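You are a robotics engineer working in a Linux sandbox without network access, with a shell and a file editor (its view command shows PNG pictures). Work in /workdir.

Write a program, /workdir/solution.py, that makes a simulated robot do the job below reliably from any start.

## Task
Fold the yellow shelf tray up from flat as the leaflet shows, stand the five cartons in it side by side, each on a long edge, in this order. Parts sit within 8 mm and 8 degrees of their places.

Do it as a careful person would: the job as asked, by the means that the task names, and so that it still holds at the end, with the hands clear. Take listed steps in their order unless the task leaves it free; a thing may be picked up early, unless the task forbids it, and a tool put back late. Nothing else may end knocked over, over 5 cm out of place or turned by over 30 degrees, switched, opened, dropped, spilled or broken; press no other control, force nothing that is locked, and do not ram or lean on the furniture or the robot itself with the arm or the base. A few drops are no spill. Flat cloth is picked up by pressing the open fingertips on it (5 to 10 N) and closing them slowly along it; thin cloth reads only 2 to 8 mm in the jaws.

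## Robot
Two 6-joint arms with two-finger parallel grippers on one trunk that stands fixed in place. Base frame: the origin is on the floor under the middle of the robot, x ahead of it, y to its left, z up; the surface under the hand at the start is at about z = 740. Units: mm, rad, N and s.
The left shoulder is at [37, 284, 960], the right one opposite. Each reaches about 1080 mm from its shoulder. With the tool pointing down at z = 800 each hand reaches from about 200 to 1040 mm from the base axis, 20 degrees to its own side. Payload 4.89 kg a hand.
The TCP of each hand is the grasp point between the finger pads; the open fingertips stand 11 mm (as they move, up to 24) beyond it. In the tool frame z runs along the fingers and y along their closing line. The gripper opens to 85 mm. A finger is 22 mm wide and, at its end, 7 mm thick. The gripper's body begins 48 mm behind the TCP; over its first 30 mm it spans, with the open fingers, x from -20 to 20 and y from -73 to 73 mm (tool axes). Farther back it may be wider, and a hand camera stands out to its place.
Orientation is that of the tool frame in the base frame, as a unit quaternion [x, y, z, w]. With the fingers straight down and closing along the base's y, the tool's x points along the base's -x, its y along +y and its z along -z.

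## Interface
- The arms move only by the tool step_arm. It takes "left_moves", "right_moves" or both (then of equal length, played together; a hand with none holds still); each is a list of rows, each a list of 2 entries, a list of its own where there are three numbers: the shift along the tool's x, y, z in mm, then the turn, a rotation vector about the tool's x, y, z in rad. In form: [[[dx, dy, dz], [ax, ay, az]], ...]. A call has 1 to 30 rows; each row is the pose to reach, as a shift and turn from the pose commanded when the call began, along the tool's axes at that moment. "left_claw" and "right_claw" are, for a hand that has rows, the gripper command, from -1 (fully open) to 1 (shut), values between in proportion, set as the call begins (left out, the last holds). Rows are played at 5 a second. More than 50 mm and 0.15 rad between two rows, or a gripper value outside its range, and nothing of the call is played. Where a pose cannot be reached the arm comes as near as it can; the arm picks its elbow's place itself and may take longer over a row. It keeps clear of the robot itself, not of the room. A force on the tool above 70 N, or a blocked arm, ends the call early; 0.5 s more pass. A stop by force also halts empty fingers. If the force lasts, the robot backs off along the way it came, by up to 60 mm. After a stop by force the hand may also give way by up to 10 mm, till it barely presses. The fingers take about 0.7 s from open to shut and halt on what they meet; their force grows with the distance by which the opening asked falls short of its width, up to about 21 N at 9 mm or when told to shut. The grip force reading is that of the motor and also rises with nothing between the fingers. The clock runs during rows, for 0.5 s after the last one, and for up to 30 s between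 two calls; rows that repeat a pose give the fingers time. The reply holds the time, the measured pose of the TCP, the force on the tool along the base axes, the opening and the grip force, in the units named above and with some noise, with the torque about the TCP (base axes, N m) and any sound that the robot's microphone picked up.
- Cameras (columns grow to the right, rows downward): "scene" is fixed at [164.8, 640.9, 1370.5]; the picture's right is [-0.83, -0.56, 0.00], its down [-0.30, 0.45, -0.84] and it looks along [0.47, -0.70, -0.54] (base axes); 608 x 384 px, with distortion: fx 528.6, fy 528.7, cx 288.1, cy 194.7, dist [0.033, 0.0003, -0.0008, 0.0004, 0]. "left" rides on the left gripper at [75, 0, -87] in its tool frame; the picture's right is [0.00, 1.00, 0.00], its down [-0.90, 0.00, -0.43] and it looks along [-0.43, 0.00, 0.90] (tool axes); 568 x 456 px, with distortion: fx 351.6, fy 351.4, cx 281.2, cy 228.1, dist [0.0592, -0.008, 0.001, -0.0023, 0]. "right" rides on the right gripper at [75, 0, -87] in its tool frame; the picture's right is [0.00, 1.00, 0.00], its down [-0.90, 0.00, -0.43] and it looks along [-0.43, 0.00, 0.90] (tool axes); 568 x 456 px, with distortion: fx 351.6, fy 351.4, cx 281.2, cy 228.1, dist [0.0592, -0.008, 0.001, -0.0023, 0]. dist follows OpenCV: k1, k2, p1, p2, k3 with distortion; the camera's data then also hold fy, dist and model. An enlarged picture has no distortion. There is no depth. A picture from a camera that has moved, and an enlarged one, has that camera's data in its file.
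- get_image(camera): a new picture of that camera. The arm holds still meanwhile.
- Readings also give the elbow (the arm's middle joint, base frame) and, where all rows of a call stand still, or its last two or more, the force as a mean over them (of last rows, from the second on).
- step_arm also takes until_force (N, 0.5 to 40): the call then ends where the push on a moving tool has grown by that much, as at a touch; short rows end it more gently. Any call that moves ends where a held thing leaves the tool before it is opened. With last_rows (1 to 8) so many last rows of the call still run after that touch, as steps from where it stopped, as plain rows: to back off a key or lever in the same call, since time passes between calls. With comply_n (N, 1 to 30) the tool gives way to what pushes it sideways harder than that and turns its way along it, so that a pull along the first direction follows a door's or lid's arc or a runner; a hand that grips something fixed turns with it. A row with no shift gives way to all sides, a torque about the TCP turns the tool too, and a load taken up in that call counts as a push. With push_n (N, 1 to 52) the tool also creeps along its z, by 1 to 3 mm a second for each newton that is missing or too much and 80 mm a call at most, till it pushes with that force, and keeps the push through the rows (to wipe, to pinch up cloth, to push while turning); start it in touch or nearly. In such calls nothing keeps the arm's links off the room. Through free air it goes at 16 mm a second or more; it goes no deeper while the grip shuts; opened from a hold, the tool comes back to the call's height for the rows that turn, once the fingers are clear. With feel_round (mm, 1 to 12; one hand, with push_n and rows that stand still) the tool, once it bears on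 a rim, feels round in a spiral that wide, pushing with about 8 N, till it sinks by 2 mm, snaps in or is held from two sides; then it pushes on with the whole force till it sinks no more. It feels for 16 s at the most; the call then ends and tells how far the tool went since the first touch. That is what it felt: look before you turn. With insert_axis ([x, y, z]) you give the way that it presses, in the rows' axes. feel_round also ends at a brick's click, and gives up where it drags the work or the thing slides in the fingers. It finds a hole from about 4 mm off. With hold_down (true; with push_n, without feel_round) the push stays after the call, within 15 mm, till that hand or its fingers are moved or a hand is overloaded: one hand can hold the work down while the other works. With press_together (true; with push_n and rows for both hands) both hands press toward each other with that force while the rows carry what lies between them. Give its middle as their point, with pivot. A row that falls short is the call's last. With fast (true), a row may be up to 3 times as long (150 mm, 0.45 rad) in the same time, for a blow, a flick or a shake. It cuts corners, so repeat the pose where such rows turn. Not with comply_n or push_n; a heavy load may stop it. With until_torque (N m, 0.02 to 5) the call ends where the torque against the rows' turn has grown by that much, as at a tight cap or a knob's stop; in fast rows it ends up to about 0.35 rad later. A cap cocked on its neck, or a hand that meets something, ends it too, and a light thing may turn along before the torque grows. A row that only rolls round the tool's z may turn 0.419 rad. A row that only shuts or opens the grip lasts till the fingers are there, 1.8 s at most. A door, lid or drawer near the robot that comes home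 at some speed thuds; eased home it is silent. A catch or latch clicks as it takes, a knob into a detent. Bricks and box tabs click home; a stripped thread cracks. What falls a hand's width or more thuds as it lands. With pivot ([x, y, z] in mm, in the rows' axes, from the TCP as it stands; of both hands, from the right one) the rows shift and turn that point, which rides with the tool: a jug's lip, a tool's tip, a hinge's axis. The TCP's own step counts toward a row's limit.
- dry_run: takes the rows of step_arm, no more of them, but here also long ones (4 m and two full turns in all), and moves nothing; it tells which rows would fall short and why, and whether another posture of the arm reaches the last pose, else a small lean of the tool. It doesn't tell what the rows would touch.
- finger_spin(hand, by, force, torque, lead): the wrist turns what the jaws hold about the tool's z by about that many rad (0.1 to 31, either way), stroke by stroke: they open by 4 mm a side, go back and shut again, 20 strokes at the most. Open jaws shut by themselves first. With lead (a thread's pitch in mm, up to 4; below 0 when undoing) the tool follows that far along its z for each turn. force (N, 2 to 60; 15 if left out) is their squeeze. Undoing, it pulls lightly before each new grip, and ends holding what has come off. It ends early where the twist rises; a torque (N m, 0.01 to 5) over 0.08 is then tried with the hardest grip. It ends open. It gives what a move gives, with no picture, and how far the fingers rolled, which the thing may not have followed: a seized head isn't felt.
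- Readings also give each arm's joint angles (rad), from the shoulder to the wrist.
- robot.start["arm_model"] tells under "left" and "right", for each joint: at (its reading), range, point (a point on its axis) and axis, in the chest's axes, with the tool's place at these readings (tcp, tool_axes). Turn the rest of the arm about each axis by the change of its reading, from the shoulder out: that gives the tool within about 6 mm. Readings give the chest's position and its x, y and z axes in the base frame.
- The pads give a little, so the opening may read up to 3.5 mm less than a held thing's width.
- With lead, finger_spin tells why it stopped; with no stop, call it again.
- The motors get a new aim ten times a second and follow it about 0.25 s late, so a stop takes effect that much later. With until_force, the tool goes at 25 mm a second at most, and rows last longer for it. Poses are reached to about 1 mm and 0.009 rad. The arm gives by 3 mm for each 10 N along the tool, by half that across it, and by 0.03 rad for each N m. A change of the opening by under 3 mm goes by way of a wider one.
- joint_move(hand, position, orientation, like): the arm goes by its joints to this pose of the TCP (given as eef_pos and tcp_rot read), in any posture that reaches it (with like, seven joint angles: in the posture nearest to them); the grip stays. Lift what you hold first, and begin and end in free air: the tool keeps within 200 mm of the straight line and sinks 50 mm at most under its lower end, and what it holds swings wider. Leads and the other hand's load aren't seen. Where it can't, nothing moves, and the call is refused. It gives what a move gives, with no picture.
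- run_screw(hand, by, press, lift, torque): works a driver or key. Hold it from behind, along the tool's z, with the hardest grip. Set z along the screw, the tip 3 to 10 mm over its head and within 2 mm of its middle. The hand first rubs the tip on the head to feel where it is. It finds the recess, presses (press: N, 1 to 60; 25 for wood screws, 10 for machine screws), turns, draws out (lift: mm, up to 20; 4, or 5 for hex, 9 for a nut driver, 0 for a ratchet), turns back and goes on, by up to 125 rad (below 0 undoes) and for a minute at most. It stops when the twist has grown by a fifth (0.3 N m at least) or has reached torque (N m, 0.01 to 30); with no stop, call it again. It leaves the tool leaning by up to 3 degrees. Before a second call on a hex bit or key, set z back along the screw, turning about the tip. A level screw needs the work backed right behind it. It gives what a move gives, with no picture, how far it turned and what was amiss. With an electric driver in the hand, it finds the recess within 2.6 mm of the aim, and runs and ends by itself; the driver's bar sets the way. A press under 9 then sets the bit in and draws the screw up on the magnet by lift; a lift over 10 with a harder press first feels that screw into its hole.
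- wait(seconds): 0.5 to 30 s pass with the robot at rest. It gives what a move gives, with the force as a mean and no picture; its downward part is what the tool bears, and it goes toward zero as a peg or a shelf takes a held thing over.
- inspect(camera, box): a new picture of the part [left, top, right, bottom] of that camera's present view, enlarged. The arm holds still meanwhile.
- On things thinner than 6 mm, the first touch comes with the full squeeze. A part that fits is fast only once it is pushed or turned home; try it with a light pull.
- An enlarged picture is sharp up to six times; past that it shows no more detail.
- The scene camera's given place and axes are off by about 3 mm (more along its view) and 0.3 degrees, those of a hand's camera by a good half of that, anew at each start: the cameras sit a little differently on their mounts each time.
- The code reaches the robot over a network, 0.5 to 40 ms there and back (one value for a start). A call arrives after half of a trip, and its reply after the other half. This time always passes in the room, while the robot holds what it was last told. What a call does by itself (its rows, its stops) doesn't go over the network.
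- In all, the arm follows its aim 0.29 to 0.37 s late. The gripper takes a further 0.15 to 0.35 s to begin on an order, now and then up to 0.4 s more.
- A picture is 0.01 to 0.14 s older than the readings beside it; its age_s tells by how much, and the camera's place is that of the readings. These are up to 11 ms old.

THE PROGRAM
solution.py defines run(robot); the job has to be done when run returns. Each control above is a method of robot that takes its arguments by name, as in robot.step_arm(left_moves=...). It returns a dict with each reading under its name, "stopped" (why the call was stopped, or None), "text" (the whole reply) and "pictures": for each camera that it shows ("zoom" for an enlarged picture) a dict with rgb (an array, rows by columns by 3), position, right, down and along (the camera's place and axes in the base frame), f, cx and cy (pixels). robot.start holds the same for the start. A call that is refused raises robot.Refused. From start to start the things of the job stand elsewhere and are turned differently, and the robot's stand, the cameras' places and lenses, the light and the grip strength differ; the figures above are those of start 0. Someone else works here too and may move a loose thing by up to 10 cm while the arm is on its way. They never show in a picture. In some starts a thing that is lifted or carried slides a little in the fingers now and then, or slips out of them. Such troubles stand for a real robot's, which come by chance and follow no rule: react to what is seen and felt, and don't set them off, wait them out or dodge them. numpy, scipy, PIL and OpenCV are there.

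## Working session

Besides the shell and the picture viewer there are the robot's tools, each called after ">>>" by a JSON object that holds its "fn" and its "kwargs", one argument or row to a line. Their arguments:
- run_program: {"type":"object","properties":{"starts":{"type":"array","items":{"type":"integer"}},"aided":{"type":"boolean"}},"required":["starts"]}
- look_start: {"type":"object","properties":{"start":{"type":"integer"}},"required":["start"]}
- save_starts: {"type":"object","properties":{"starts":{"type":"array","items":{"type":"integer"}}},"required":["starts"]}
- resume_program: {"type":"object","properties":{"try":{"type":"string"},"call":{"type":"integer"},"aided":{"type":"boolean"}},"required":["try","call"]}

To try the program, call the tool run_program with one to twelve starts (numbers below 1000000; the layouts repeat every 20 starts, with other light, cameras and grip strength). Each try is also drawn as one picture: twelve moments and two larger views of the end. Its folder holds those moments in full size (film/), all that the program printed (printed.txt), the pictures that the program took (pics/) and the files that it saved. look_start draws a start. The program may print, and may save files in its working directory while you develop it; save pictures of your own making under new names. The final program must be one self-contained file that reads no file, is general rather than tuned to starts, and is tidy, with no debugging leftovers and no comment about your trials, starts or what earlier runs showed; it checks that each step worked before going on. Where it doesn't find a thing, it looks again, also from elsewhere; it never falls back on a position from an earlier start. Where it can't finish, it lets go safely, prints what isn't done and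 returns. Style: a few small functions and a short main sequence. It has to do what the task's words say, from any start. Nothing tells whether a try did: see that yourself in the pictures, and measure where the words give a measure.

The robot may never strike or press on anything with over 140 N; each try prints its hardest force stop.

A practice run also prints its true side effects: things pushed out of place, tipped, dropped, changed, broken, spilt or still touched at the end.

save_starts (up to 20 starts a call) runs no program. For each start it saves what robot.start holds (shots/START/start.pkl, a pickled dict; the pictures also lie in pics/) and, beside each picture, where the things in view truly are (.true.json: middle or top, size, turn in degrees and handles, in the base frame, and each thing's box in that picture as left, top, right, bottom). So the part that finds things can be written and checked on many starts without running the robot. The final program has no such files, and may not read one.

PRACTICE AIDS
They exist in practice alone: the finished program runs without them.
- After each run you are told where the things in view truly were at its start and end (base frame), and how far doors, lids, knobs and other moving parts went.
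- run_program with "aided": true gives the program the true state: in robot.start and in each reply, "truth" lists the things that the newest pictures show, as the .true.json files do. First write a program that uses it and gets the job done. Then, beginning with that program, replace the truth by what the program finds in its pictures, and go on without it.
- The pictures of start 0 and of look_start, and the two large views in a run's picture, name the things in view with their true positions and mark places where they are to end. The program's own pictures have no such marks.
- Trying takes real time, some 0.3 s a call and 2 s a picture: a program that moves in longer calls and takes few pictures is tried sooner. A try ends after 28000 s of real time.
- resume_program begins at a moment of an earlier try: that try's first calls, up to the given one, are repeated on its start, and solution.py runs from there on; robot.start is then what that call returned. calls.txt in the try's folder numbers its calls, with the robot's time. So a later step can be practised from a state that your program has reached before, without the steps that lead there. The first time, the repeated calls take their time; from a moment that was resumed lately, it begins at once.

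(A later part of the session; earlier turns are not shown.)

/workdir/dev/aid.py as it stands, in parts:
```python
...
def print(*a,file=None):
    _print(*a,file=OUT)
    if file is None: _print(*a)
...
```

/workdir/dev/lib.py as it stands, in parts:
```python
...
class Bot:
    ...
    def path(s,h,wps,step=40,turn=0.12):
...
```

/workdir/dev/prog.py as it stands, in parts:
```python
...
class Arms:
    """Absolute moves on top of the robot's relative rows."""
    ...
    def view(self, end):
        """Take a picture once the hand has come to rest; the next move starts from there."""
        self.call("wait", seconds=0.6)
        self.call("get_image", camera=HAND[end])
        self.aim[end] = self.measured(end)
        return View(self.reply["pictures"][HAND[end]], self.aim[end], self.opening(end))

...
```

```bash
cd /workdir && ls runs/072_start214/pics | grep png | sort -n | awk -F_ '$1>375 && $1<720' | tr '\n' ' '; echo; grep -l "slipped" runs/*/printed.txt | while read f; do echo "$f: $(grep -c slipped $f) $(tail -1 $f | cut -c1-80)"; done; ls dev | tr '\n' ' '; cat dev/mk.sh; cat dev/x12.py; cat dev/x13.py
```

```text
383_left.png 386_left.png 388_right.png 391_left.png 394_right.png 397_left.png 400_right.png 404_left.png 407_right.png 410_left.png 413_right.png 416_left.png 419_right.png 422_left.png 425_right.png 428_left.png 433_left.png 445_left.png 448_left.png 450_right.png 453_left.png 456_right.png 459_left.png 462_right.png 465_left.png 468_right.png 471_left.png 475_right.png 478_left.png 481_right.png 484_left.png 487_right.png 490_left.png 495_left.png 501_left.png 506_left.png 509_left.png 516_left.png 519_left.png 521_right.png 524_left.png 527_right.png 530_left.png 533_right.png 537_left.png 540_right.png 543_left.png 546_right.png 549_left.png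 552_right.png 555_left.png 558_right.png 561_right.png 566_right.png 572_right.png 577_right.png 580_right.png 588_left.png 591_left.png 593_right.png 596_left.png 599_right.png 602_left.png 605_right.png 609_left.png 612_right.png 615_left.png 618_right.png 621_left.png 624_right.png 627_left.png 630_right.png 633_right.png 638_right.png 644_right.png 649_right.png 652_right.png 660_left.png 663_left.png 665_right.png 668_left.png 671_right.png 674_left.png 677_right.png 680_left.png 683_right.png 686_left.png 690_right.png 693_left.png 696_right.png 699_left.png 702_right.png 705_left.png 716_left.png 719_left.png 
runs/045_start54/printed.txt: 1 Not done: the right ears, the first end wall, the second end wall, carton 1, car
runs/046_start54/printed.txt: 1 The tray is folded and holds the five cartons.
runs/061_start72/printed.txt: 1 The tray is folded and holds the five cartons.
runs/061_start77/printed.txt: 1 Not done: carton 5.
runs/062_start209/printed.txt: 1 The tray is folded and holds the five cartons.
runs/064_start0/printed.txt: 1 Not done: carton 2, carton 3, carton 4, carton 5.
runs/064_start1/printed.txt: 1 Not done: carton 2, carton 3, carton 4, carton 5.
runs/064_start2/printed.txt: 1 Not done: carton 5.
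runs/064_start5/printed.txt: 3 The tray is folded and holds the five cartons.
runs/064_start6/printed.txt: 1 Not done: carton 3, carton 4, carton 5.
runs/064_start7/printed.txt: 2 The tray is folded and holds the five cartons.
runs/069_start0/printed.txt: 3 Not done: carton 5.
runs/069_start1/printed.txt: 1 Not done: carton 1, carton 2, carton 3, carton 4, carton 5.
runs/069_start10/printed.txt: 1 The tray is folded and holds the five cartons.
runs/069_start13/printed.txt: 1 The tray is folded and holds the five cartons.
runs/069_start2/printed.txt: 1 The tray is folded and holds the five cartons.
runs/069_start3/printed.txt: 1 The tray is folded and holds the five cartons.
runs/069_start4/printed.txt: 1 The tray is folded and holds the five cartons.
runs/069_start6/printed.txt: 2 The tray is folded and holds the five cartons.
runs/069_start8/printed.txt: 1 The tray is folded and holds the five cartons.
runs/069_start9/printed.txt: 1 The tray is folded and holds the five cartons.
runs/071_start0/printed.txt: 3 The tray is folded and holds the five cartons.
runs/071_start1/printed.txt: 1 The tray is folded and holds the five cartons.
runs/072_start214/printed.txt: 2 Not done: carton 4, carton 5.
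runs/072_start215/printed.txt: 1 The tray is folded and holds the five cartons.
aid.py both.py c1.py cand.pkl coll.py dry.py e1.py e2.py e3.py e4.py e5.py e6.py e7.py e8.py e9.py final_v1.py final_v2.py geo.py grip.py lay.py ld.py leaf.json lib.py m072_ends.png mk.sh o.png plan1.py prog.py prog_old.py q.py q2.py reg.py sel.pkl sheet.py sheet0.png sheet1.png src_old1 src_old2 src_old3 stub.py t1.py t2.py t3.py tab.py x0.py x1.py x10.py x11.py x12.py x13.py x2.py x3.py x4.py x5.py x6.py x6b.py x7.py x8.py x9.py #!/bin/sh
cd /workdir
cat src/a_base.py src/b_see.py src/c_plan.py src/d_fold.py src/e_load.py src/f_main.py > dev/prog.py
if [ "$1" = final ]; then cp dev/prog.py solution.py; exit; fi
(cat dev/prog.py; echo; echo 'Rot=Rotation'; echo 'def unit(v): return np.asarray(v,float)/norm(v)'; cat dev/coll.py dev/aid.py "$@") > solution.py

def show(tag,arms,end,c):
    v=arms.view(end)
    print(tag,[(apply(inv(c),t['centre']).round()[:2].tolist(),t['centre'][2]-740,t['tilt'],round((t['yaw']-heading(c)+90)%180-90)) for t in tcartons(v.truth) if norm(apply(inv(c),t['centre'])[:2])<170],file=OUT)
def run(robot):
    try:
        arms,tray,bench=Arms(robot),Tray(),Bench()
        bench.leaflet=survey(arms,tray); find_tray(arms,tray); bench.look(arms,tray)
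        rng=np.random.default_rng(int(tray.place[0]*100)); k=0
        for end in SIGNS:
            cartons=bench.combs[end]
            comb, half = on_table(*np.mean(cartons, axis=0)[:2, 3], heading(cartons[0]) - 90), PITCH * len(cartons) / 2
            todo=sorted(cartons,key=lambda c:norm(c[:2,3]-tray.place[:2]))
            for c in todo[:-1]:
                pick_carton(arms,end,c); set_down(arms,end,tray.pose@shift(0,-30+30*k,TALL+1)@inv(arms.carton.pose)); k+=1; arms.back_off(end)
            c=todo[-1]
            for rep in range(4):
                try:
                    pick_carton(arms,end,c)
                    off=rng.choice([-1,1])*rng.uniform(4,8)
                    arms.travel(end,shift(z=rng.uniform(60,130))@todo[-1]@shift(rng.uniform(-5,5),off)@inv(arms.carton.pose))
                    arms.stay(end,6,jaws=THICK+1.5); arms.stay(end,3,jaws=40); arms.park(end)
                    show(f'{end} {rep} half {half} off {off:.0f} dropped',arms,end,comb)
                    seen=[p for p in cartons_in(arms.view(end),comb) if norm(p[:2,3]-tray.place[:2])>100]
                    if seen: c=seen[0]; print('  standing',file=OUT); continue
                    f=find_fallen(arms,tray,end,comb,half)
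                    if not f: print('  NOT FOUND',file=OUT); break
                    print('  fallen',round(f[0]),round(f[1]),file=OUT)
                    c=raise_fallen(arms,tray,end,comb,half,*f); show(f'  stood {heading(c):.0f}',arms,end,c)
                except Trouble as t: print('  TROUBLE',t,file=OUT); withdraw(arms); show('  now',arms,end,comb); break
            withdraw(arms)
    finally: pickle.dump(LOG,open('log.pkl','wb'))
_grip=Arms.grip
def _g(self,end,*a):
    if sys._getframe(1).f_code.co_name=='raise_fallen':
        aim=self.aim[end]; v=self.view(end); self.aim[end]=aim
        print('  before grip',[((np.round(apply(inv(v.tool),t['centre']))).tolist(),t['tilt']) for t in tcartons(v.truth) if norm(apply(inv(v.tool),t['centre']))<120],self.reply[HAND[end]+'_wrist_force'],file=OUT)
    return _grip(self,end,*a)
Arms.grip=_g

_pc2=pick_carton
def pick_carton(arms,end,carton):
    _pc2(arms,end,carton); n=STATE['n']
    if 'mode' not in STATE and n==STATE['k'] and 'dd' not in STATE:
        STATE['dd']=1; rng=np.random.default_rng(int(carton[0,3]*100))
        off=rng.choice([-1,1])*rng.uniform(5,8)
        arms.travel(end,shift(z=rng.uniform(60,130))@carton@shift(rng.uniform(-5,5),off)@inv(arms.carton.pose))
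        try: fake_slip(arms,end)
        finally:
            arms.back_off(end); arms.park(end); v=arms.view(end)
            print('DROPPED',n,end,round(off),[(apply(inv(carton),t['centre']).round()[:2].tolist(),t['centre'][2]-740,t['tilt']) for t in tcartons(v.truth) if norm(apply(inv(carton),t['centre'])[:2])<170],file=OUT)
_ft3=find_tray
def find_tray(arms,tray):
    v=_ft3(arms,tray); STATE.setdefault('k',int(tray.place[0]*10)%5); return v
```

```bash
cd /workdir && ls runs/072_start214/pics | grep png | sort -n | awk -F_ '$1>345 && $1<500' | tr '\n' ' '; python3 - <<'E'
import glob,os
from PIL import Image, ImageDraw
names=[f for f in sorted(glob.glob('runs/072_start214/pics/*_left.png')) if 366<int(os.path.basename(f).split('_')[0])<450]
print(names)
M=Image.new('RGB',(400*4,321*((len(names)+3)//4)))
for i,f in enumerate(names):
    im=Image.open(f).convert('RGB').resize((400,321)); ImageDraw.Draw(im).text((4,4),os.path.basename(f),fill=(255,0,0)); M.paste(im,((i%4)*400,(i//4)*321))
M.save('dev/o.png')
E
awk 'NR>=335 && NR<=376' runs/072_start214/calls.txt | tr '\n' ';'
```

```text
359_left.png 362_left.png 364_right.png 367_left.png 373_left.png 383_left.png 386_left.png 388_right.png 391_left.png 394_right.png 397_left.png 400_right.png 404_left.png 407_right.png 410_left.png 413_right.png 416_left.png 419_right.png 422_left.png 425_right.png 428_left.png 433_left.png 445_left.png 448_left.png 450_right.png 453_left.png 456_right.png 459_left.png 462_right.png 465_left.png 468_right.png 471_left.png 475_right.png 478_left.png 481_right.png 484_left.png 487_right.png 490_left.png 495_left.png ['runs/072_start214/pics/367_left.png', 'runs/072_start214/pics/373_left.png', 'runs/072_start214/pics/383_left.png', 'runs/072_start214/pics/386_left.png', 'runs/072_start214/pics/391_left.png',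 'runs/072_start214/pics/397_left.png', 'runs/072_start214/pics/404_left.png', 'runs/072_start214/pics/410_left.png', 'runs/072_start214/pics/416_left.png', 'runs/072_start214/pics/422_left.png', 'runs/072_start214/pics/428_left.png', 'runs/072_start214/pics/433_left.png', 'runs/072_start214/pics/445_left.png', 'runs/072_start214/pics/448_left.png']
335 680.7 s wait;336 680.7 s get_image;337 683.6 s step_arm;338 684.7 s wait;339 684.7 s get_image;340 686.8 s wait;341 686.8 s get_image;342 689.0 s step_arm;343 690.0 s wait;344 690.0 s get_image;345 692.1 s step_arm;346 693.2 s wait;347 693.2 s get_image;348 695.0 s step_arm;349 696.1 s wait;350 696.1 s get_image;351 698.0 s step_arm;352 699.1 s wait;353 699.1 s get_image;354 701.4 s step_arm;355 702.5 s wait;356 702.5 s get_image;357 704.6 s step_arm;358 705.8 s wait;359 705.8 s get_image;360 707.8 s step_arm;361 708.9 s wait;362 708.9 s get_image;363 711.0 s step_arm;364 712.1 s wait;365 712.1 s get_image;366 714.2 s step_arm;367 715.3 s wait;368 715.3 s get_image;369 717.5 s step_arm;370 718.6 s wait;371 718.6 s get_image;372 720.6 s step_arm;373 721.8 s wait;374 721.8 s get_image;375 723.9 s step_arm;376 725.0 s wait;
```

View /workdir/dev/o.png

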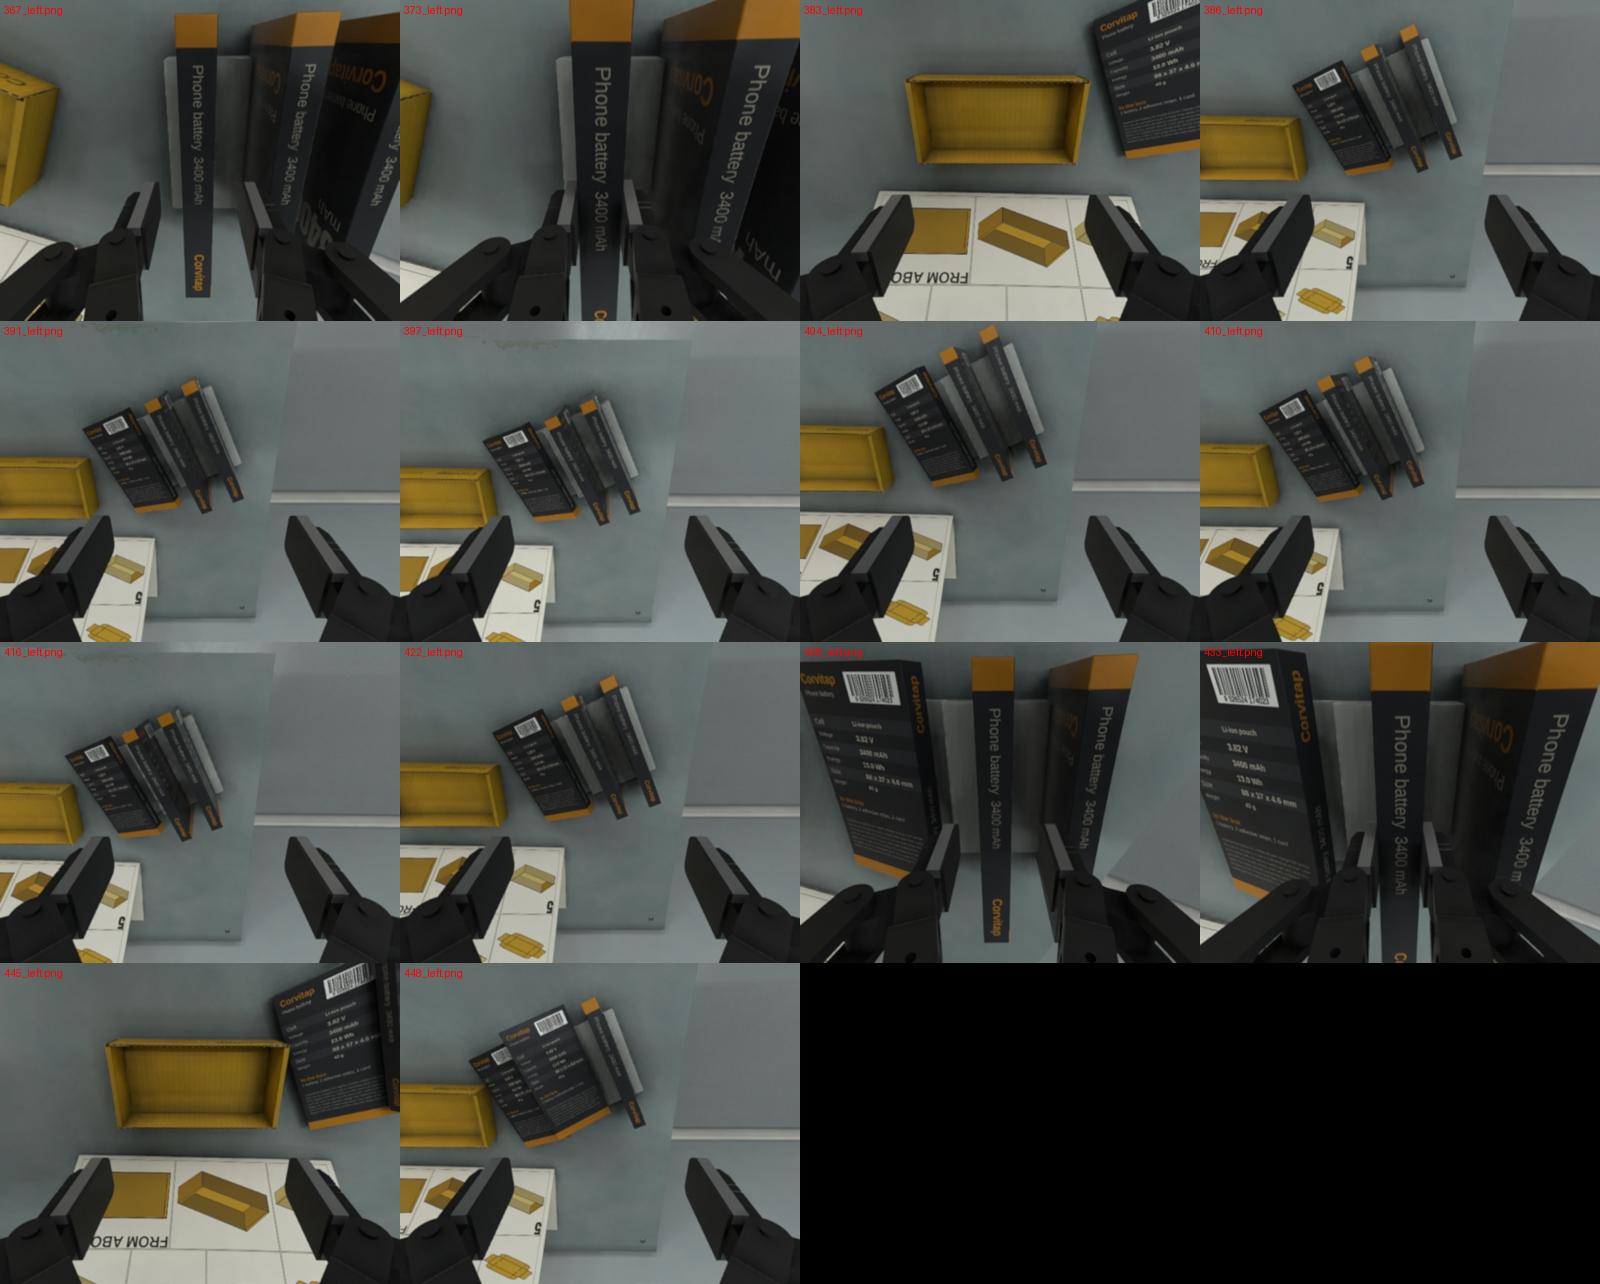

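```bash
cd /workdir && cat dev/aid.py | head -120; cat dev/x11.py | head -40; awk 'NR>=600 && NR<=690' runs/072_start214/calls.txt | tr '\n' ';'
```

```text
# ================= development wrapper (not part of the final program)
import pickle, sys, copy
np.set_printoptions(suppress=True, precision=1)
LOG=[]; TR={}; STATE={}; OUT=open('dev.txt','w',buffering=1)
_print=print
def print(*a,file=None):
    _print(*a,file=OUT)
    if file is None: _print(*a)
_view=Arms.view
def _v(self,end):
    v=_view(self,end); v.truth=self.reply.get('truth'); p=dict(self.reply['pictures'][HAND[end]]); p['rgb']=cv2.imencode('.png',p['rgb'])[1]
    f=sys._getframe(1); label=f.f_code.co_name; g=f; tray=None
    while g and tray is None: tray=g.f_locals.get('tray'); g=g.f_back
    LOG.append(dict(label=label,up=f.f_back.f_code.co_name,end=end,pic=p,tool=self.measured(end),jaws=self.opening(end),truth=v.truth,tray=copy.deepcopy(tray.__dict__) if tray else None,clock=self.reply['clock']))
    return v
Arms.view=_v
def tparts(T): return {''.join(w[0] for w in t['name'].replace('yellow shelf tray','').split()) or 'b':t for t in T or [] if 'shelf' in t['name']}
def tplace(T):
    P=tparts(T)
    if 'b' not in P: return None
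    b=P['b']; yaw=b['yaw']%180
    if 'low' in P and 'row' in P:
        d=np.subtract(P['low']['centre'],P['row']['centre']); yaw=(yaw+np.clip((np.degrees(np.arctan2(d[1],d[0]))%180)-yaw,-.5,.5))
    return np.array([*b['centre'][:2],yaw])
def tangles(T): return ' '.join(f"{k}={t['now']:.0f}" for k,t in sorted(tparts(T).items()) if abs(t.get('now',0))>3)
def tcartons(T): return [t for t in T or [] if t['name']=='sealed battery carton']
_find_tray=find_tray
def find_tray(arms,tray):
    v=_find_tray(arms,tray); t=tplace(v.truth); STATE['n']=tray.cartons
    print(f"{arms.reply['clock']:.0f} tray",tray.place,'err',tray.place-t if t is not None else '','walls',np.array(list(tray.walls.values())),'ends',np.ravel(list(tray.ends.values())).round(),'ears',[int(x) for x in tray.ears.values()],'clicks',arms.clicks,'|',tangles(v.truth),file=OUT)
    return v
TRACE=open('trace.txt','w',buffering=1)
_move=Arms.move
def _m(self,end,waypoints,jaws=None,step=40,slack=15,**o):
    global WORST
    P=subdivide(self.aim[end],waypoints,step); M=self.robot.start.get('arm_model',ARM_MODEL); q=self.reply[HAND[end]+'_joint angles']; O=self.measured(-end)
    oh=hand_spheres(O[:3,3],O[:3,:3],self.opening(-end)); oa=arm_spheres(M[HAND[-end]],self.reply[HAND[-end]+'_joint angles']); g=a=999
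    for T in P[::-2][::-1]:
        q,_=arm_ik(M[HAND[end]],T[:3,3],T[:3,:3],q); h=hand_spheres(T[:3,3],T[:3,:3],max(self.opening(end),jaws or 0)); m=arm_spheres(M[HAND[end]],q)
        g=min(g,gap(h,oh)); a=min(a,gap(np.vstack([h,m]),oa),gap(m,oh))
    f=sys._getframe(1); names=[]
    while f and len(names)<4: names.append(f.f_code.co_name); f=f.f_back
    if min(g,a)<12: print('CLOSE hand/arm',round(g),round(a),names,file=OUT)
    if g<0: raise RuntimeError('hands would meet')
    try: r=_move(self,end,waypoints,jaws,step,slack,**o)
    except Trouble:
        print('FAILED MOVE',names,self.reply[HAND[end]+'_eef_pos'],self.reply[HAND[end]+'_wrist_force'],self.opening(end),'goal',P[-1][:3,3],[l for l in self.reply['text'].split('\n') if not l.startswith(('left_','right_','chest','clock'))],file=OUT); raise
    TRACE.write(f"{self.reply['clock']:.0f} {HAND[end]} {'/'.join(n for n in names if n not in ('stay','nudge','_m'))} p={np.round(self.measured(end)[:3,3]-[0,0,740],1)} f={self.reply[HAND[end]+'_wrist_force']} w={self.opening(end)} c={self.clicks} g={self.reply[HAND[end]+'_grasp_force']} ow={self.opening(-end)}\n")
    for l in self.reply['text'].split('\n'):
        if not l.startswith(('left_','right_','chest','clock','left joints','right joints','stopped in','stops so','heard: click')): print('NOTE',l[:200],names[:2])
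    if self.reply['stopped'] and 'touch_down' not in names: print('STOP',self.reply['stopped'][:90],names[:2],file=OUT)
    return r
Arms.move=_m
_run=run
def run(robot):
    try: _run(robot)
    finally: pickle.dump(LOG,open('log.pkl','wb'))

_upd=Held.update
def _u(self,view):
    _upd(self,view); d=inv(self.gripped)@self.pose; txt=''; T=view.tool@self.pose
    if view.truth and tcartons(view.truth):
        c=apply(T,[0,0,-TALL/2]); t=min(tcartons(view.truth),key=lambda t:norm(t['centre']-c)); txt=f"true-est {(t['centre']-c)@T[:3,:3]} tilt {t['tilt']} vs {np.degrees(np.arccos(T[2,2])):.1f}"
    print('  held',(GRIP@self.gripped)[:2,3],'slid',d[:3,3],'pitch',round(np.degrees(np.arcsin(d[0,2])),1),round(float(np.sum(self.top_print(view,self.pose,1)*self.prints[1])),2),txt,file=OUT)
Held.update=_u
_sight=sight
def sight(arms,tray,end):
    p=tray.place; h=_sight(arms,tray,end); t=tplace(LOG[-1]['truth'])
    print(f"{arms.reply['clock']:.0f} sight",tray.cartons,'moved',tray.place-p,'err',tray.place-t if t is not None else '',file=OUT)
    return h

def fake_slip(arms,end):
    h=arms.holding[end]; arms.stay(end,5,jaws=THICK+1.5); arms.stay(end,2,jaws=30)
    if arms.aim[end][2,3]<TABLE+150: arms.nudge(end,(0,0,45))
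    arms.stay(end,4,jaws=0); arms.holding[end]=h; arms.stay(end,1)
_lc=lower_carton
def lower_carton(arms,tray,end,along):
    if STATE.get('mode')==0 and tray.cartons in STATE['which'] and ('d',tray.cartons) not in STATE:
        STATE['d',tray.cartons]=1
        arms.move(end,[over_slot(tray,arms.carton,along,10,RIM+STATE['h'])],step=5); fake_slip(arms,end)
    return _lc(arms,tray,end,along)
_pc=pick_carton
def pick_carton(arms,end,carton):
    _pc(arms,end,carton); n=STATE['n']
    if STATE.get('mode')==1 and n in (2,4) and ('d',n) not in STATE:
        STATE['d',n]=1; way=carton[:3,1]*np.sign(carton[1,1])*end
        arms.nudge(end,way*50 if n==2 else -way*28); arms.nudge(end,(0,0,-45),step=4,until_force=3); fake_slip(arms,end)
_ss=stack_stands
def stack_stands(view,tray):
    r=_ss(view,tray); print('stack',tray.cartons,r,[(apply(inv(tray.pose),t['centre']).round(),t['tilt']) for t in tcartons(view.truth) if norm(np.subtract(t['centre'][:2],tray.place[:2]))<120],file=OUT); return r
_ft2=find_tray
def find_tray(arms,tray):
    v=_ft2(arms,tray)
    if 'mode' not in STATE:
        for p,m,w,h in (((591,-39),0,(1,2,3,4),12),((479,-46),0,(0,),12),((605,-3),0,(4,),50),((653,11),1,(),0),((589,5),0,(2,3),50),((706,-24),1,(),0)):
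            if norm(tray.place[:2]-p)<7: STATE.update(mode=m,which=w,h=h)
    return v
600 1023.6 s step_arm;601 1025.8 s step_arm;602 1029.1 s step_arm;603 1031.9 s step_arm;604 1033.0 s wait;605 1033.0 s get_image;606 1037.3 s step_arm;607 1038.4 s wait;608 1038.4 s get_image;609 1039.9 s wait;610 1039.9 s get_image;611 1041.5 s step_arm;612 1042.7 s wait;613 1042.7 s get_image;614 1044.3 s step_arm;615 1045.5 s wait;616 1045.5 s get_image;617 1047.2 s step_arm;618 1048.3 s wait;619 1048.3 s get_image;620 1049.9 s step_arm;621 1051.0 s wait;622 1051.0 s get_image;623 1053.8 s step_arm;624 1054.9 s wait;625 1054.9 s get_image;626 1057.8 s step_arm;627 1058.9 s wait;628 1058.9 s get_image;629 1061.1 s step_arm;630 1062.2 s wait;631 1062.2 s get_image;632 1064.4 s step_arm;633 1065.5 s wait;634 1065.5 s get_image;635 1067.6 s step_arm;636 1068.7 s wait;637 1068.7 s get_image;638 1070.8 s step_arm;639 1071.9 s wait;640 1071.9 s get_image;641 1074.5 s step_arm;642 1075.7 s wait;643 1075.7 s get_image;644 1079.6 s step_arm;645 1080.7 s wait;646 1080.7 s get_image;647 1082.8 s step_arm;648 1083.9 s wait;649 1083.9 s get_image;650 1086.3 s step_arm;651 1088.5 s step_arm;652 1092.7 s step_arm;653 1094.1 s step_arm;654 1095.3 s step_arm;655 1096.5 s step_arm;656 1097.2 s step_arm;657 1099.7 s step_arm;658 1102.4 s step_arm;659 1103.5 s wait;660 1103.5 s get_image;661 1106.8 s step_arm;662 1107.9 s wait;663 1107.9 s get_image;664 1109.4 s wait;665 1109.4 s get_image;666 1111.0 s step_arm;667 1112.1 s wait;668 1112.1 s get_image;669 1113.8 s step_arm;670 1114.9 s wait;671 1114.9 s get_image;672 1116.7 s step_arm;673 1117.8 s wait;674 1117.8 s get_image;675 1119.3 s step_arm;676 1120.4 s wait;677 1120.4 s get_image;678 1123.4 s step_arm;679 1124.5 s wait;680 1124.5 s get_image;681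 1128.3 s step_arm;682 1129.4 s wait;683 1129.4 s get_image;684 1131.4 s step_arm;685 1132.5 s wait;686 1132.5 s get_image;687 1135.5 s step_arm;688 1136.6 s wait;689 1136.6 s get_image;690 1138.7 s step_arm;
```

```bash
cd /workdir && cat > dev/x14.py <<'E'

def run(robot):
    arms=Arms(robot)
    v=arms.view(1)
    for t in v.truth:
        if 'carton' in t['name'] or t['name']=='yellow shelf tray' or 'leaflet' in t['name']: print({k:t[k] for k in t if k not in('box',)})
E
dev/mk.sh dev/x14.py
```

```text
(no output)
```

>>> {"fn": "resume_program", "kwargs": {
  "try": "072_start214",
  "call": 649,
  "aided": true
}}

```text
start 214: the program ran to its end; ended at 1078 s after 2 calls; force stops 0; side effects: none; picture: runs/073_start214/film.png
truly, at the start (base frame, mm): yellow shelf tray middle [674.0, -13.0, 741.0], turned -133.0 degrees; sealed battery carton middle [611.0, 400.0, 800.0], turned 24.0 degrees; sealed battery carton middle [634.0, 348.0, 800.0], turned 24.0 degrees; sealed battery carton middle [657.0, 297.0, 800.0], turned 24.0 degrees; sealed battery carton middle [642.0, -295.0, 800.0], turned -1.0 degrees; sealed battery carton middle [642.0, -351.0, 800.0], turned -1.0 degrees; carton comb middle [634.0, 348.0, 755.0], turned -66.0 degrees; carton comb middle [642.0, -323.0, 755.0], turned -91.0 degrees; yellow shelf tray left front ear middle [705.0, 136.0, 741.0], turned to -0.0 degrees (shut 90.0, open 0.0); yellow shelf tray right inner wall middle [545.0, -152.0, 741.0], turned to -0.0 degrees (shut 90.0, open 0.0); yellow shelf tray right wall top middle [564.0, -131.0, 741.0], turned to -0.0 degrees (shut 90.0, open 0.0); yellow shelf tray right back ear middle [644.0, -161.0, 741.0], turned to 0.0 degrees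 (shut 90.0, open 0.0); yellow shelf tray left inner wall middle [804.0, 126.0, 741.0], turned to -0.0 degrees (shut 90.0, open 0.0); yellow shelf tray left wall top middle [785.0, 106.0, 741.0], turned to -0.0 degrees (shut 90.0, open 0.0); yellow shelf tray right outer wall middle [583.0, -111.0, 741.0], turned to 0.0 degrees (shut 90.0, open 0.0); yellow shelf tray left outer wall middle [766.0, 85.0, 741.0], turned to 0.0 degrees (shut 90.0, open 0.0)
truly, at the end (base frame, mm): yellow shelf tray middle [721.0, 49.0, 741.0], turned -90.0 degrees; sealed battery carton middle [594.0, 392.0, 800.0], turned 24.0 degrees; sealed battery carton middle [617.0, 341.0, 800.0], turned 24.0 degrees; sealed battery carton middle [688.0, 257.0, 772.0], turned 24.0 degrees; sealed battery carton middle [642.0, -295.0, 800.0], turned -1.0 degrees; sealed battery carton middle [642.0, -351.0, 800.0], turned -1.0 degrees; carton comb middle [642.0, -323.0, 755.0], turned -91.0 degrees; yellow shelf tray right wall top middle [720.0, -57.0, 793.0], turned to 87.8 degrees (shut 90.0, open 0.0)
truly, parts that move: yellow shelf tray left front ear turns from 90 (shut) to 0 (open) degrees: -0 at the start, -37.6 to 158.4 on the way, 89.5 at the end; yellow shelf tray right inner wall turns from 90 (shut) to 0 (open) degrees: -0 at the start, -0 to 107.2 on the way, 92.6 at the end; yellow shelf tray right wall top turns from 90 (shut) to 0 (open) degrees: -0 at the start, -0 to 104 on the way, 87.8 at the end; yellow shelf tray right back ear turns from 90 (shut) to 0 (open) degrees: 0 at the start, -50.3 to 148 on the way, 89.5 at the end; yellow shelf tray left inner wall turns from 90 (shut) to 0 (open) degrees: -0 at the start, -0.3 to 106.6 on the way, 92.4 at the end; yellow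 shelf tray left wall top turns from 90 (shut) to 0 (open) degrees: -0 at the start, -0.8 to 103.2 on the way, 86.9 at the end; yellow shelf tray right outer wall turns from 90 (shut) to 0 (open) degrees: 0 at the start, -0.1 to 90.9 on the way, 89.5 at the end; yellow shelf tray left outer wall turns from 90 (shut) to 0 (open) degrees: 0 at the start, -1.8 to 90.7 on the way, 89.5 at the end
{'name': 'yellow shelf tray', 'centre': [721.0, 49.0, 741.0], 'size': [215.0, 110.0, 2.0], 'yaw': -90.0, 'tilt': 0, 'foot_top_z': [740.0, 742.0]}
{'name': 'sealed battery carton', 'centre': [594.0, 392.0, 800.0], 'size': [198.0, 21.0, 109.0], 'yaw': 24.0, 'tilt': 0, 'foot_top_z': [746.0, 855.0]}
{'name': 'sealed battery carton', 'centre': [617.0, 341.0, 800.0], 'size': [198.0, 21.0, 109.0], 'yaw': 24.0, 'tilt': 0, 'foot_top_z': [746.0, 855.0]}
{'name': 'sealed battery carton', 'centre': [688.0, 257.0, 772.0], 'size': [198.0, 21.0, 109.0], 'yaw': 24.0, 'tilt': 114, 'foot_top_z': [740.0, 803.0]}
{'name': 'sealed battery carton', 'centre': [642.0, -295.0, 800.0], 'size': [198.0, 21.0, 109.0], 'yaw': -1.0, 'tilt': 0, 'foot_top_z': [746.0, 855.0]}
{'name': 'sealed battery carton', 'centre': [642.0, -351.0, 800.0], 'size': [198.0, 21.0, 109.0], 'yaw': -1.0, 'tilt': 0, 'foot_top_z': [746.0, 855.0]}
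{'name': 'carton comb', 'centre': [642.0, -323.0, 755.0], 'size': [112.0, 150.0, 30.0], 'yaw': -91.0, 'tilt': 0, 'foot_top_z': [740.0, 770.0]}
```

```bash
cd /workdir && cp dev/final_v2.py solution.py && cmp solution.py runs/072_start214/solution.py && echo "same as the program of batch 072" && grep -c "pickle\|truth\|open(" solution.py; ls runs | tail -3
```

```text
same as the program of batch 072
0
072_start222
072_start223
073_start214
```

>>> {"fn": "run_program", "kwargs": {
  "starts": [224,225,226,227,228,229,230,231,232,233,234,235]
}}

```text
start 224: the program ran to its end; ended at 975 s after 509 calls; force stops 0; side effects: none; picture: runs/074_start224/film.png
truly, at the start (base frame, mm): yellow shelf tray middle [586.0, -168.0, 741.0], turned 126.0 degrees; sealed battery carton middle [656.0, 187.0, 800.0], turned -38.0 degrees; sealed battery carton middle [621.0, 143.0, 800.0], turned -38.0 degrees; sealed battery carton middle [587.0, 98.0, 800.0], turned -38.0 degrees; sealed battery carton middle [540.0, -420.0, 800.0], turned -13.0 degrees; sealed battery carton middle [528.0, -475.0, 800.0], turned -13.0 degrees; carton comb middle [534.0, -447.0, 755.0], turned -103.0 degrees; yellow shelf tray left back ear middle [598.0, -319.0, 741.0], turned to 0.0 degrees (shut 90.0, open 0.0); yellow shelf tray left inner wall middle [698.0, -321.0, 741.0], turned to -0.0 degrees (shut 90.0, open 0.0); yellow shelf tray left wall top middle [681.0, -299.0, 741.0], turned to -0.0 degrees (shut 90.0, open 0.0); yellow shelf tray right front ear middle [574.0, -16.0, 741.0], turned to 0.0 degrees (shut 90.0, open 0.0); carton comb middle [621.0, 143.0, 755.0], turned -128.0 degrees; yellow shelf tray left outer wall middle [665.0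, -276.0, 741.0], turned to 0.0 degrees (shut 90.0, open 0.0); yellow shelf tray right inner wall middle [474.0, -14.0, 741.0], turned to -0.0 degrees (shut 90.0, open 0.0); yellow shelf tray right wall top middle [491.0, -36.0, 741.0], turned to -0.0 degrees (shut 90.0, open 0.0); yellow shelf tray right outer wall middle [507.0, -59.0, 741.0], turned to 0.0 degrees (shut 90.0, open 0.0)
truly, at the end (base frame, mm): yellow shelf tray middle [508.0, -194.0, 741.0], turned 91.0 degrees; sealed battery carton middle [510.0, -192.0, 796.0], turned -89.0 degrees; sealed battery carton middle [531.0, -192.0, 796.0], turned -89.0 degrees; sealed battery carton middle [551.0, -192.0, 796.0], turned -89.0 degrees; sealed battery carton middle [490.0, -193.0, 796.0], turned -89.0 degrees; sealed battery carton middle [469.0, -193.0, 796.0], turned -90.0 degrees; carton comb middle [534.0, -447.0, 755.0], turned -103.0 degrees; carton comb middle [621.0, 143.0, 755.0], turned -128.0 degrees; yellow shelf tray left wall top middle [509.0, -300.0, 793.0], turned to 88.7 degrees (shut 90.0, open 0.0); yellow shelf tray left outer wall middle [509.0, -302.0, 767.0], turned to 89.5 degrees (shut 90.0, open 0.0); yellow shelf tray right wall top middle [507.0, -89.0, 793.0], turned to 88.2 degrees (shut 90.0, open 0.0)
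truly, parts that move: yellow shelf tray left back ear turns from 90 (shut) to 0 (open) degrees: 0 at the start, -40.4 to 157.5 on the way, 89.5 at the end; yellow shelf tray left inner wall turns from 90 (shut) to 0 (open) degrees: -0 at the start, -0 to 95.6 on the way, 90.5 at the end; yellow shelf tray left wall top turns from 90 (shut) to 0 (open) degrees: -0 at the start, -0 to 103.4 on the way, 88.7 at the end; yellow shelf tray right front ear turns from 90 (shut) to 0 (open) degrees: 0 at the start, -52.2 to 151.7 on the way, 89.5 at the end; yellow shelf tray left outer wall turns from 90 (shut) to 0 (open) degrees: 0 at the start, -0.1 to 90.9 on the way, 89.5 at the end; yellow shelf tray right inner wall turns from 90 (shut) to 0 (open) degrees: -0 at the start, -0 to 105.6 on the way, 91.9 at the end; yellow shelf tray right wall top turns from 90 (shut) to 0 (open) degrees: -0 at the start, -0 to 103.4 on the way, 88.2 at the end; yellow shelf tray right outer wall turns from 90 (shut) to 0 (open) degrees: 0 at the start, -0.1 to 90.9 on the way, 89.5 at the end
The tray is folded and holds the five cartons.

start 225: the program ran to its end; ended at 947 s after 470 calls; force stops 0; side effects: none; picture: runs/074_start225/film.png
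truly, at the start (base frame, mm): yellow shelf tray middle [653.0, 11.0, 741.0], turned -116.0 degrees; sealed battery carton middle [710.0, 418.0, 800.0], turned 23.0 degrees; sealed battery carton middle [731.0, 366.0, 800.0], turned 23.0 degrees; sealed battery carton middle [753.0, 315.0, 800.0], turned 23.0 degrees; sealed battery carton middle [632.0, -310.0, 800.0], turned -12.0 degrees; sealed battery carton middle [621.0, -365.0, 800.0], turned -12.0 degrees; carton comb middle [626.0, -338.0, 755.0], turned -102.0 degrees; carton comb middle [731.0, 366.0, 755.0], turned -67.0 degrees; yellow shelf tray right inner wall middle [568.0, -159.0, 741.0], turned to -0.0 degrees (shut 90.0, open 0.0); yellow shelf tray left inner wall middle [738.0, 181.0, 741.0], turned to -0.0 degrees (shut 90.0, open 0.0); yellow shelf tray right wall top middle [581.0, -134.0, 741.0], turned to -0.0 degrees (shut 90.0, open 0.0); yellow shelf tray left front ear middle [640.0, 162.0, 741.0], turned to -0.0 degrees (shut 90.0, open 0.0); yellow shelf tray left wall top middle [726.0, 156.0, 741.0], turned to -0.0 degrees (shut 90.0, open 0.0); yellow shelf tray right back ear middle [667.0, -140.0, 741.0], turned to 0.0 degrees (shut 90.0, open 0.0); yellow shelf tray right outer wall middle [594.0, -109.0, 741.0], turned to 0.0 degrees (shut 90.0, open 0.0); yellow shelf tray left outer wall middle [713.0, 131.0, 741.0], turned to 0.0 degrees (shut 90.0, open 0.0)
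truly, at the end (base frame, mm): sealed battery carton middle [621.0, -28.0, 796.0], turned -89.0 degrees; sealed battery carton middle [642.0, -29.0, 796.0], turned -89.0 degrees; sealed battery carton middle [662.0, -28.0, 796.0], turned -89.0 degrees; sealed battery carton middle [601.0, -28.0, 796.0], turned -89.0 degrees; sealed battery carton middle [578.0, -28.0, 796.0], turned -89.0 degrees; carton comb middle [626.0, -338.0, 755.0], turned -102.0 degrees; carton comb middle [731.0, 366.0, 755.0], turned -67.0 degrees; yellow shelf tray right wall top middle [621.0, -135.0, 793.0], turned to 87.0 degrees (shut 90.0, open 0.0); yellow shelf tray right outer wall middle [621.0, -138.0, 767.0], turned to 89.5 degrees (shut 90.0, open 0.0); yellow shelf tray right inner wall middle [621.0, -132.0, 768.0], turned to 92.2 degrees (shut 90.0, open 0.0); yellow plug middle [626.0, -602.0, 746.0], turned 179.0 degrees
truly, parts that move: yellow shelf tray right inner wall turns from 90 (shut) to 0 (open) degrees: -0 at the start, -0 to 94.7 on the way, 92.2 at the end; yellow shelf tray left inner wall turns from 90 (shut) to 0 (open) degrees: -0 at the start, -0 to 106.3 on the way, 90.6 at the end; yellow shelf tray right wall top turns from 90 (shut) to 0 (open) degrees: -0 at the start, -0 to 103.2 on the way, 87 at the end; yellow shelf tray left front ear turns from 90 (shut) to 0 (open) degrees: -0 at the start, -39.5 to 155.3 on the way, 89.5 at the end; yellow shelf tray left wall top turns from 90 (shut) to 0 (open) degrees: -0 at the start, -0 to 103.6 on the way, 89.6 at the end; yellow shelf tray right back ear turns from 90 (shut) to 0 (open) degrees: 0 at the start, -53.8 to 154.4 on the way, 89.5 at the end; yellow shelf tray right outer wall turns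 from 90 (shut) to 0 (open) degrees: 0 at the start, 0 to 90.9 on the way, 89.5 at the end; yellow shelf tray left outer wall turns from 90 (shut) to 0 (open) degrees: 0 at the start, -0.1 to 90.9 on the way, 89.5 at the end
The tray is folded and holds the five cartons.

start 226: the program ran to its end; ended at 919 s after 483 calls; force stops 0; side effects: none; picture: runs/074_start226/film.png
truly, at the start (base frame, mm): yellow shelf tray middle [589.0, 5.0, 741.0], turned 49.0 degrees; sealed battery carton middle [569.0, 473.0, 800.0], turned -31.0 degrees; sealed battery carton middle [540.0, 425.0, 800.0], turned -31.0 degrees; sealed battery carton middle [512.0, 377.0, 800.0], turned -31.0 degrees; sealed battery carton middle [566.0, -245.0, 800.0], turned 3.0 degrees; sealed battery carton middle [569.0, -301.0, 800.0], turned 3.0 degrees; carton comb middle [567.0, -273.0, 755.0], turned -87.0 degrees; yellow shelf tray left front ear middle [564.0, -145.0, 741.0], turned to -0.0 degrees (shut 90.0, open 0.0); yellow shelf tray left wall top middle [482.0, -118.0, 741.0], turned to -0.0 degrees (shut 90.0, open 0.0); yellow shelf tray left outer wall middle [501.0, -96.0, 741.0], turned to 0.0 degrees (shut 90.0, open 0.0); yellow shelf tray left inner wall middle [464.0, -139.0, 741.0], turned to -0.0 degrees (shut 90.0, open 0.0); yellow shelf tray front wall middle [650.0, -49.0, 741.0], turned to -0.0 degrees (shut 90.0, open 0.0); carton comb middle [540.0, 425.0, 755.0], turned -121.0 degrees; yellow shelf tray left back ear middle [444.0, -41.0, 741.0], turned to 0.0 degrees (shut 90.0, open 0.0); leaflet middle [854.0, -27.0, 873.0], turned -94.0 degrees; yellow shelf tray back wall middle [528.0, 58.0, 741.0], turned to -0.0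 degrees (shut 90.0, open 0.0)
truly, at the end (base frame, mm): sealed battery carton middle [510.0, 103.0, 796.0], turned -91.0 degrees; sealed battery carton middle [531.0, 102.0, 796.0], turned -91.0 degrees; sealed battery carton middle [551.0, 102.0, 796.0], turned -91.0 degrees; sealed battery carton middle [489.0, 104.0, 796.0], turned -91.0 degrees; sealed battery carton middle [469.0, 104.0, 796.0], turned -90.0 degrees; carton comb middle [567.0, -273.0, 755.0], turned -87.0 degrees; carton comb middle [540.0, 425.0, 755.0], turned -121.0 degrees; yellow shelf tray right wall top middle [510.0, 208.0, 793.0], turned to 87.6 degrees (shut 90.0, open 0.0); yellow shelf tray right outer wall middle [510.0, 211.0, 767.0], turned to 89.5 degrees (shut 90.0, open 0.0); yellow shelf tray right inner wall middle [510.0, 206.0, 768.0], turned to 91.6 degrees (shut 90.0, open 0.0); yellow shelf tray left wall top middle [508.0, -3.0, 793.0], turned to 88.3 degrees (shut 90.0, open 0.0)
truly, parts that move: yellow shelf tray left front ear turns from 90 (shut) to 0 (open) degrees: -0 at the start, -44.4 to 154.2 on the way, 89.5 at the end; yellow shelf tray left wall top turns from 90 (shut) to 0 (open) degrees: -0 at the start, -0 to 103.5 on the way, 88.3 at the end; yellow shelf tray left outer wall turns from 90 (shut) to 0 (open) degrees: 0 at the start, -0.1 to 90.8 on the way, 89.5 at the end; yellow shelf tray left inner wall turns from 90 (shut) to 0 (open) degrees: -0 at the start, -0 to 103.6 on the way, 91.9 at the end; yellow shelf tray front wall turns from 90 (shut) to 0 (open) degrees: -0 at the start, -0 to 153.6 on the way, 90.8 at the end; yellow shelf tray left back ear turns from 90 (shut) to 0 (open) degrees: 0 at the start, -55.2 to 151.2 on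 the way, 89.5 at the end; yellow shelf tray back wall turns from 90 (shut) to 0 (open) degrees: -0 at the start, -0 to 156.2 on the way, 89.9 at the end; yellow shelf tray right front ear turns from 90 (shut) to 0 (open) degrees: 0 at the start, -44.4 to 156.1 on the way, 89.5 at the end
The tray is folded and holds the five cartons.

start 227: the program ran to its end; ended at 937 s after 488 calls; force stops 0; side effects: none; picture: runs/074_start227/film.png
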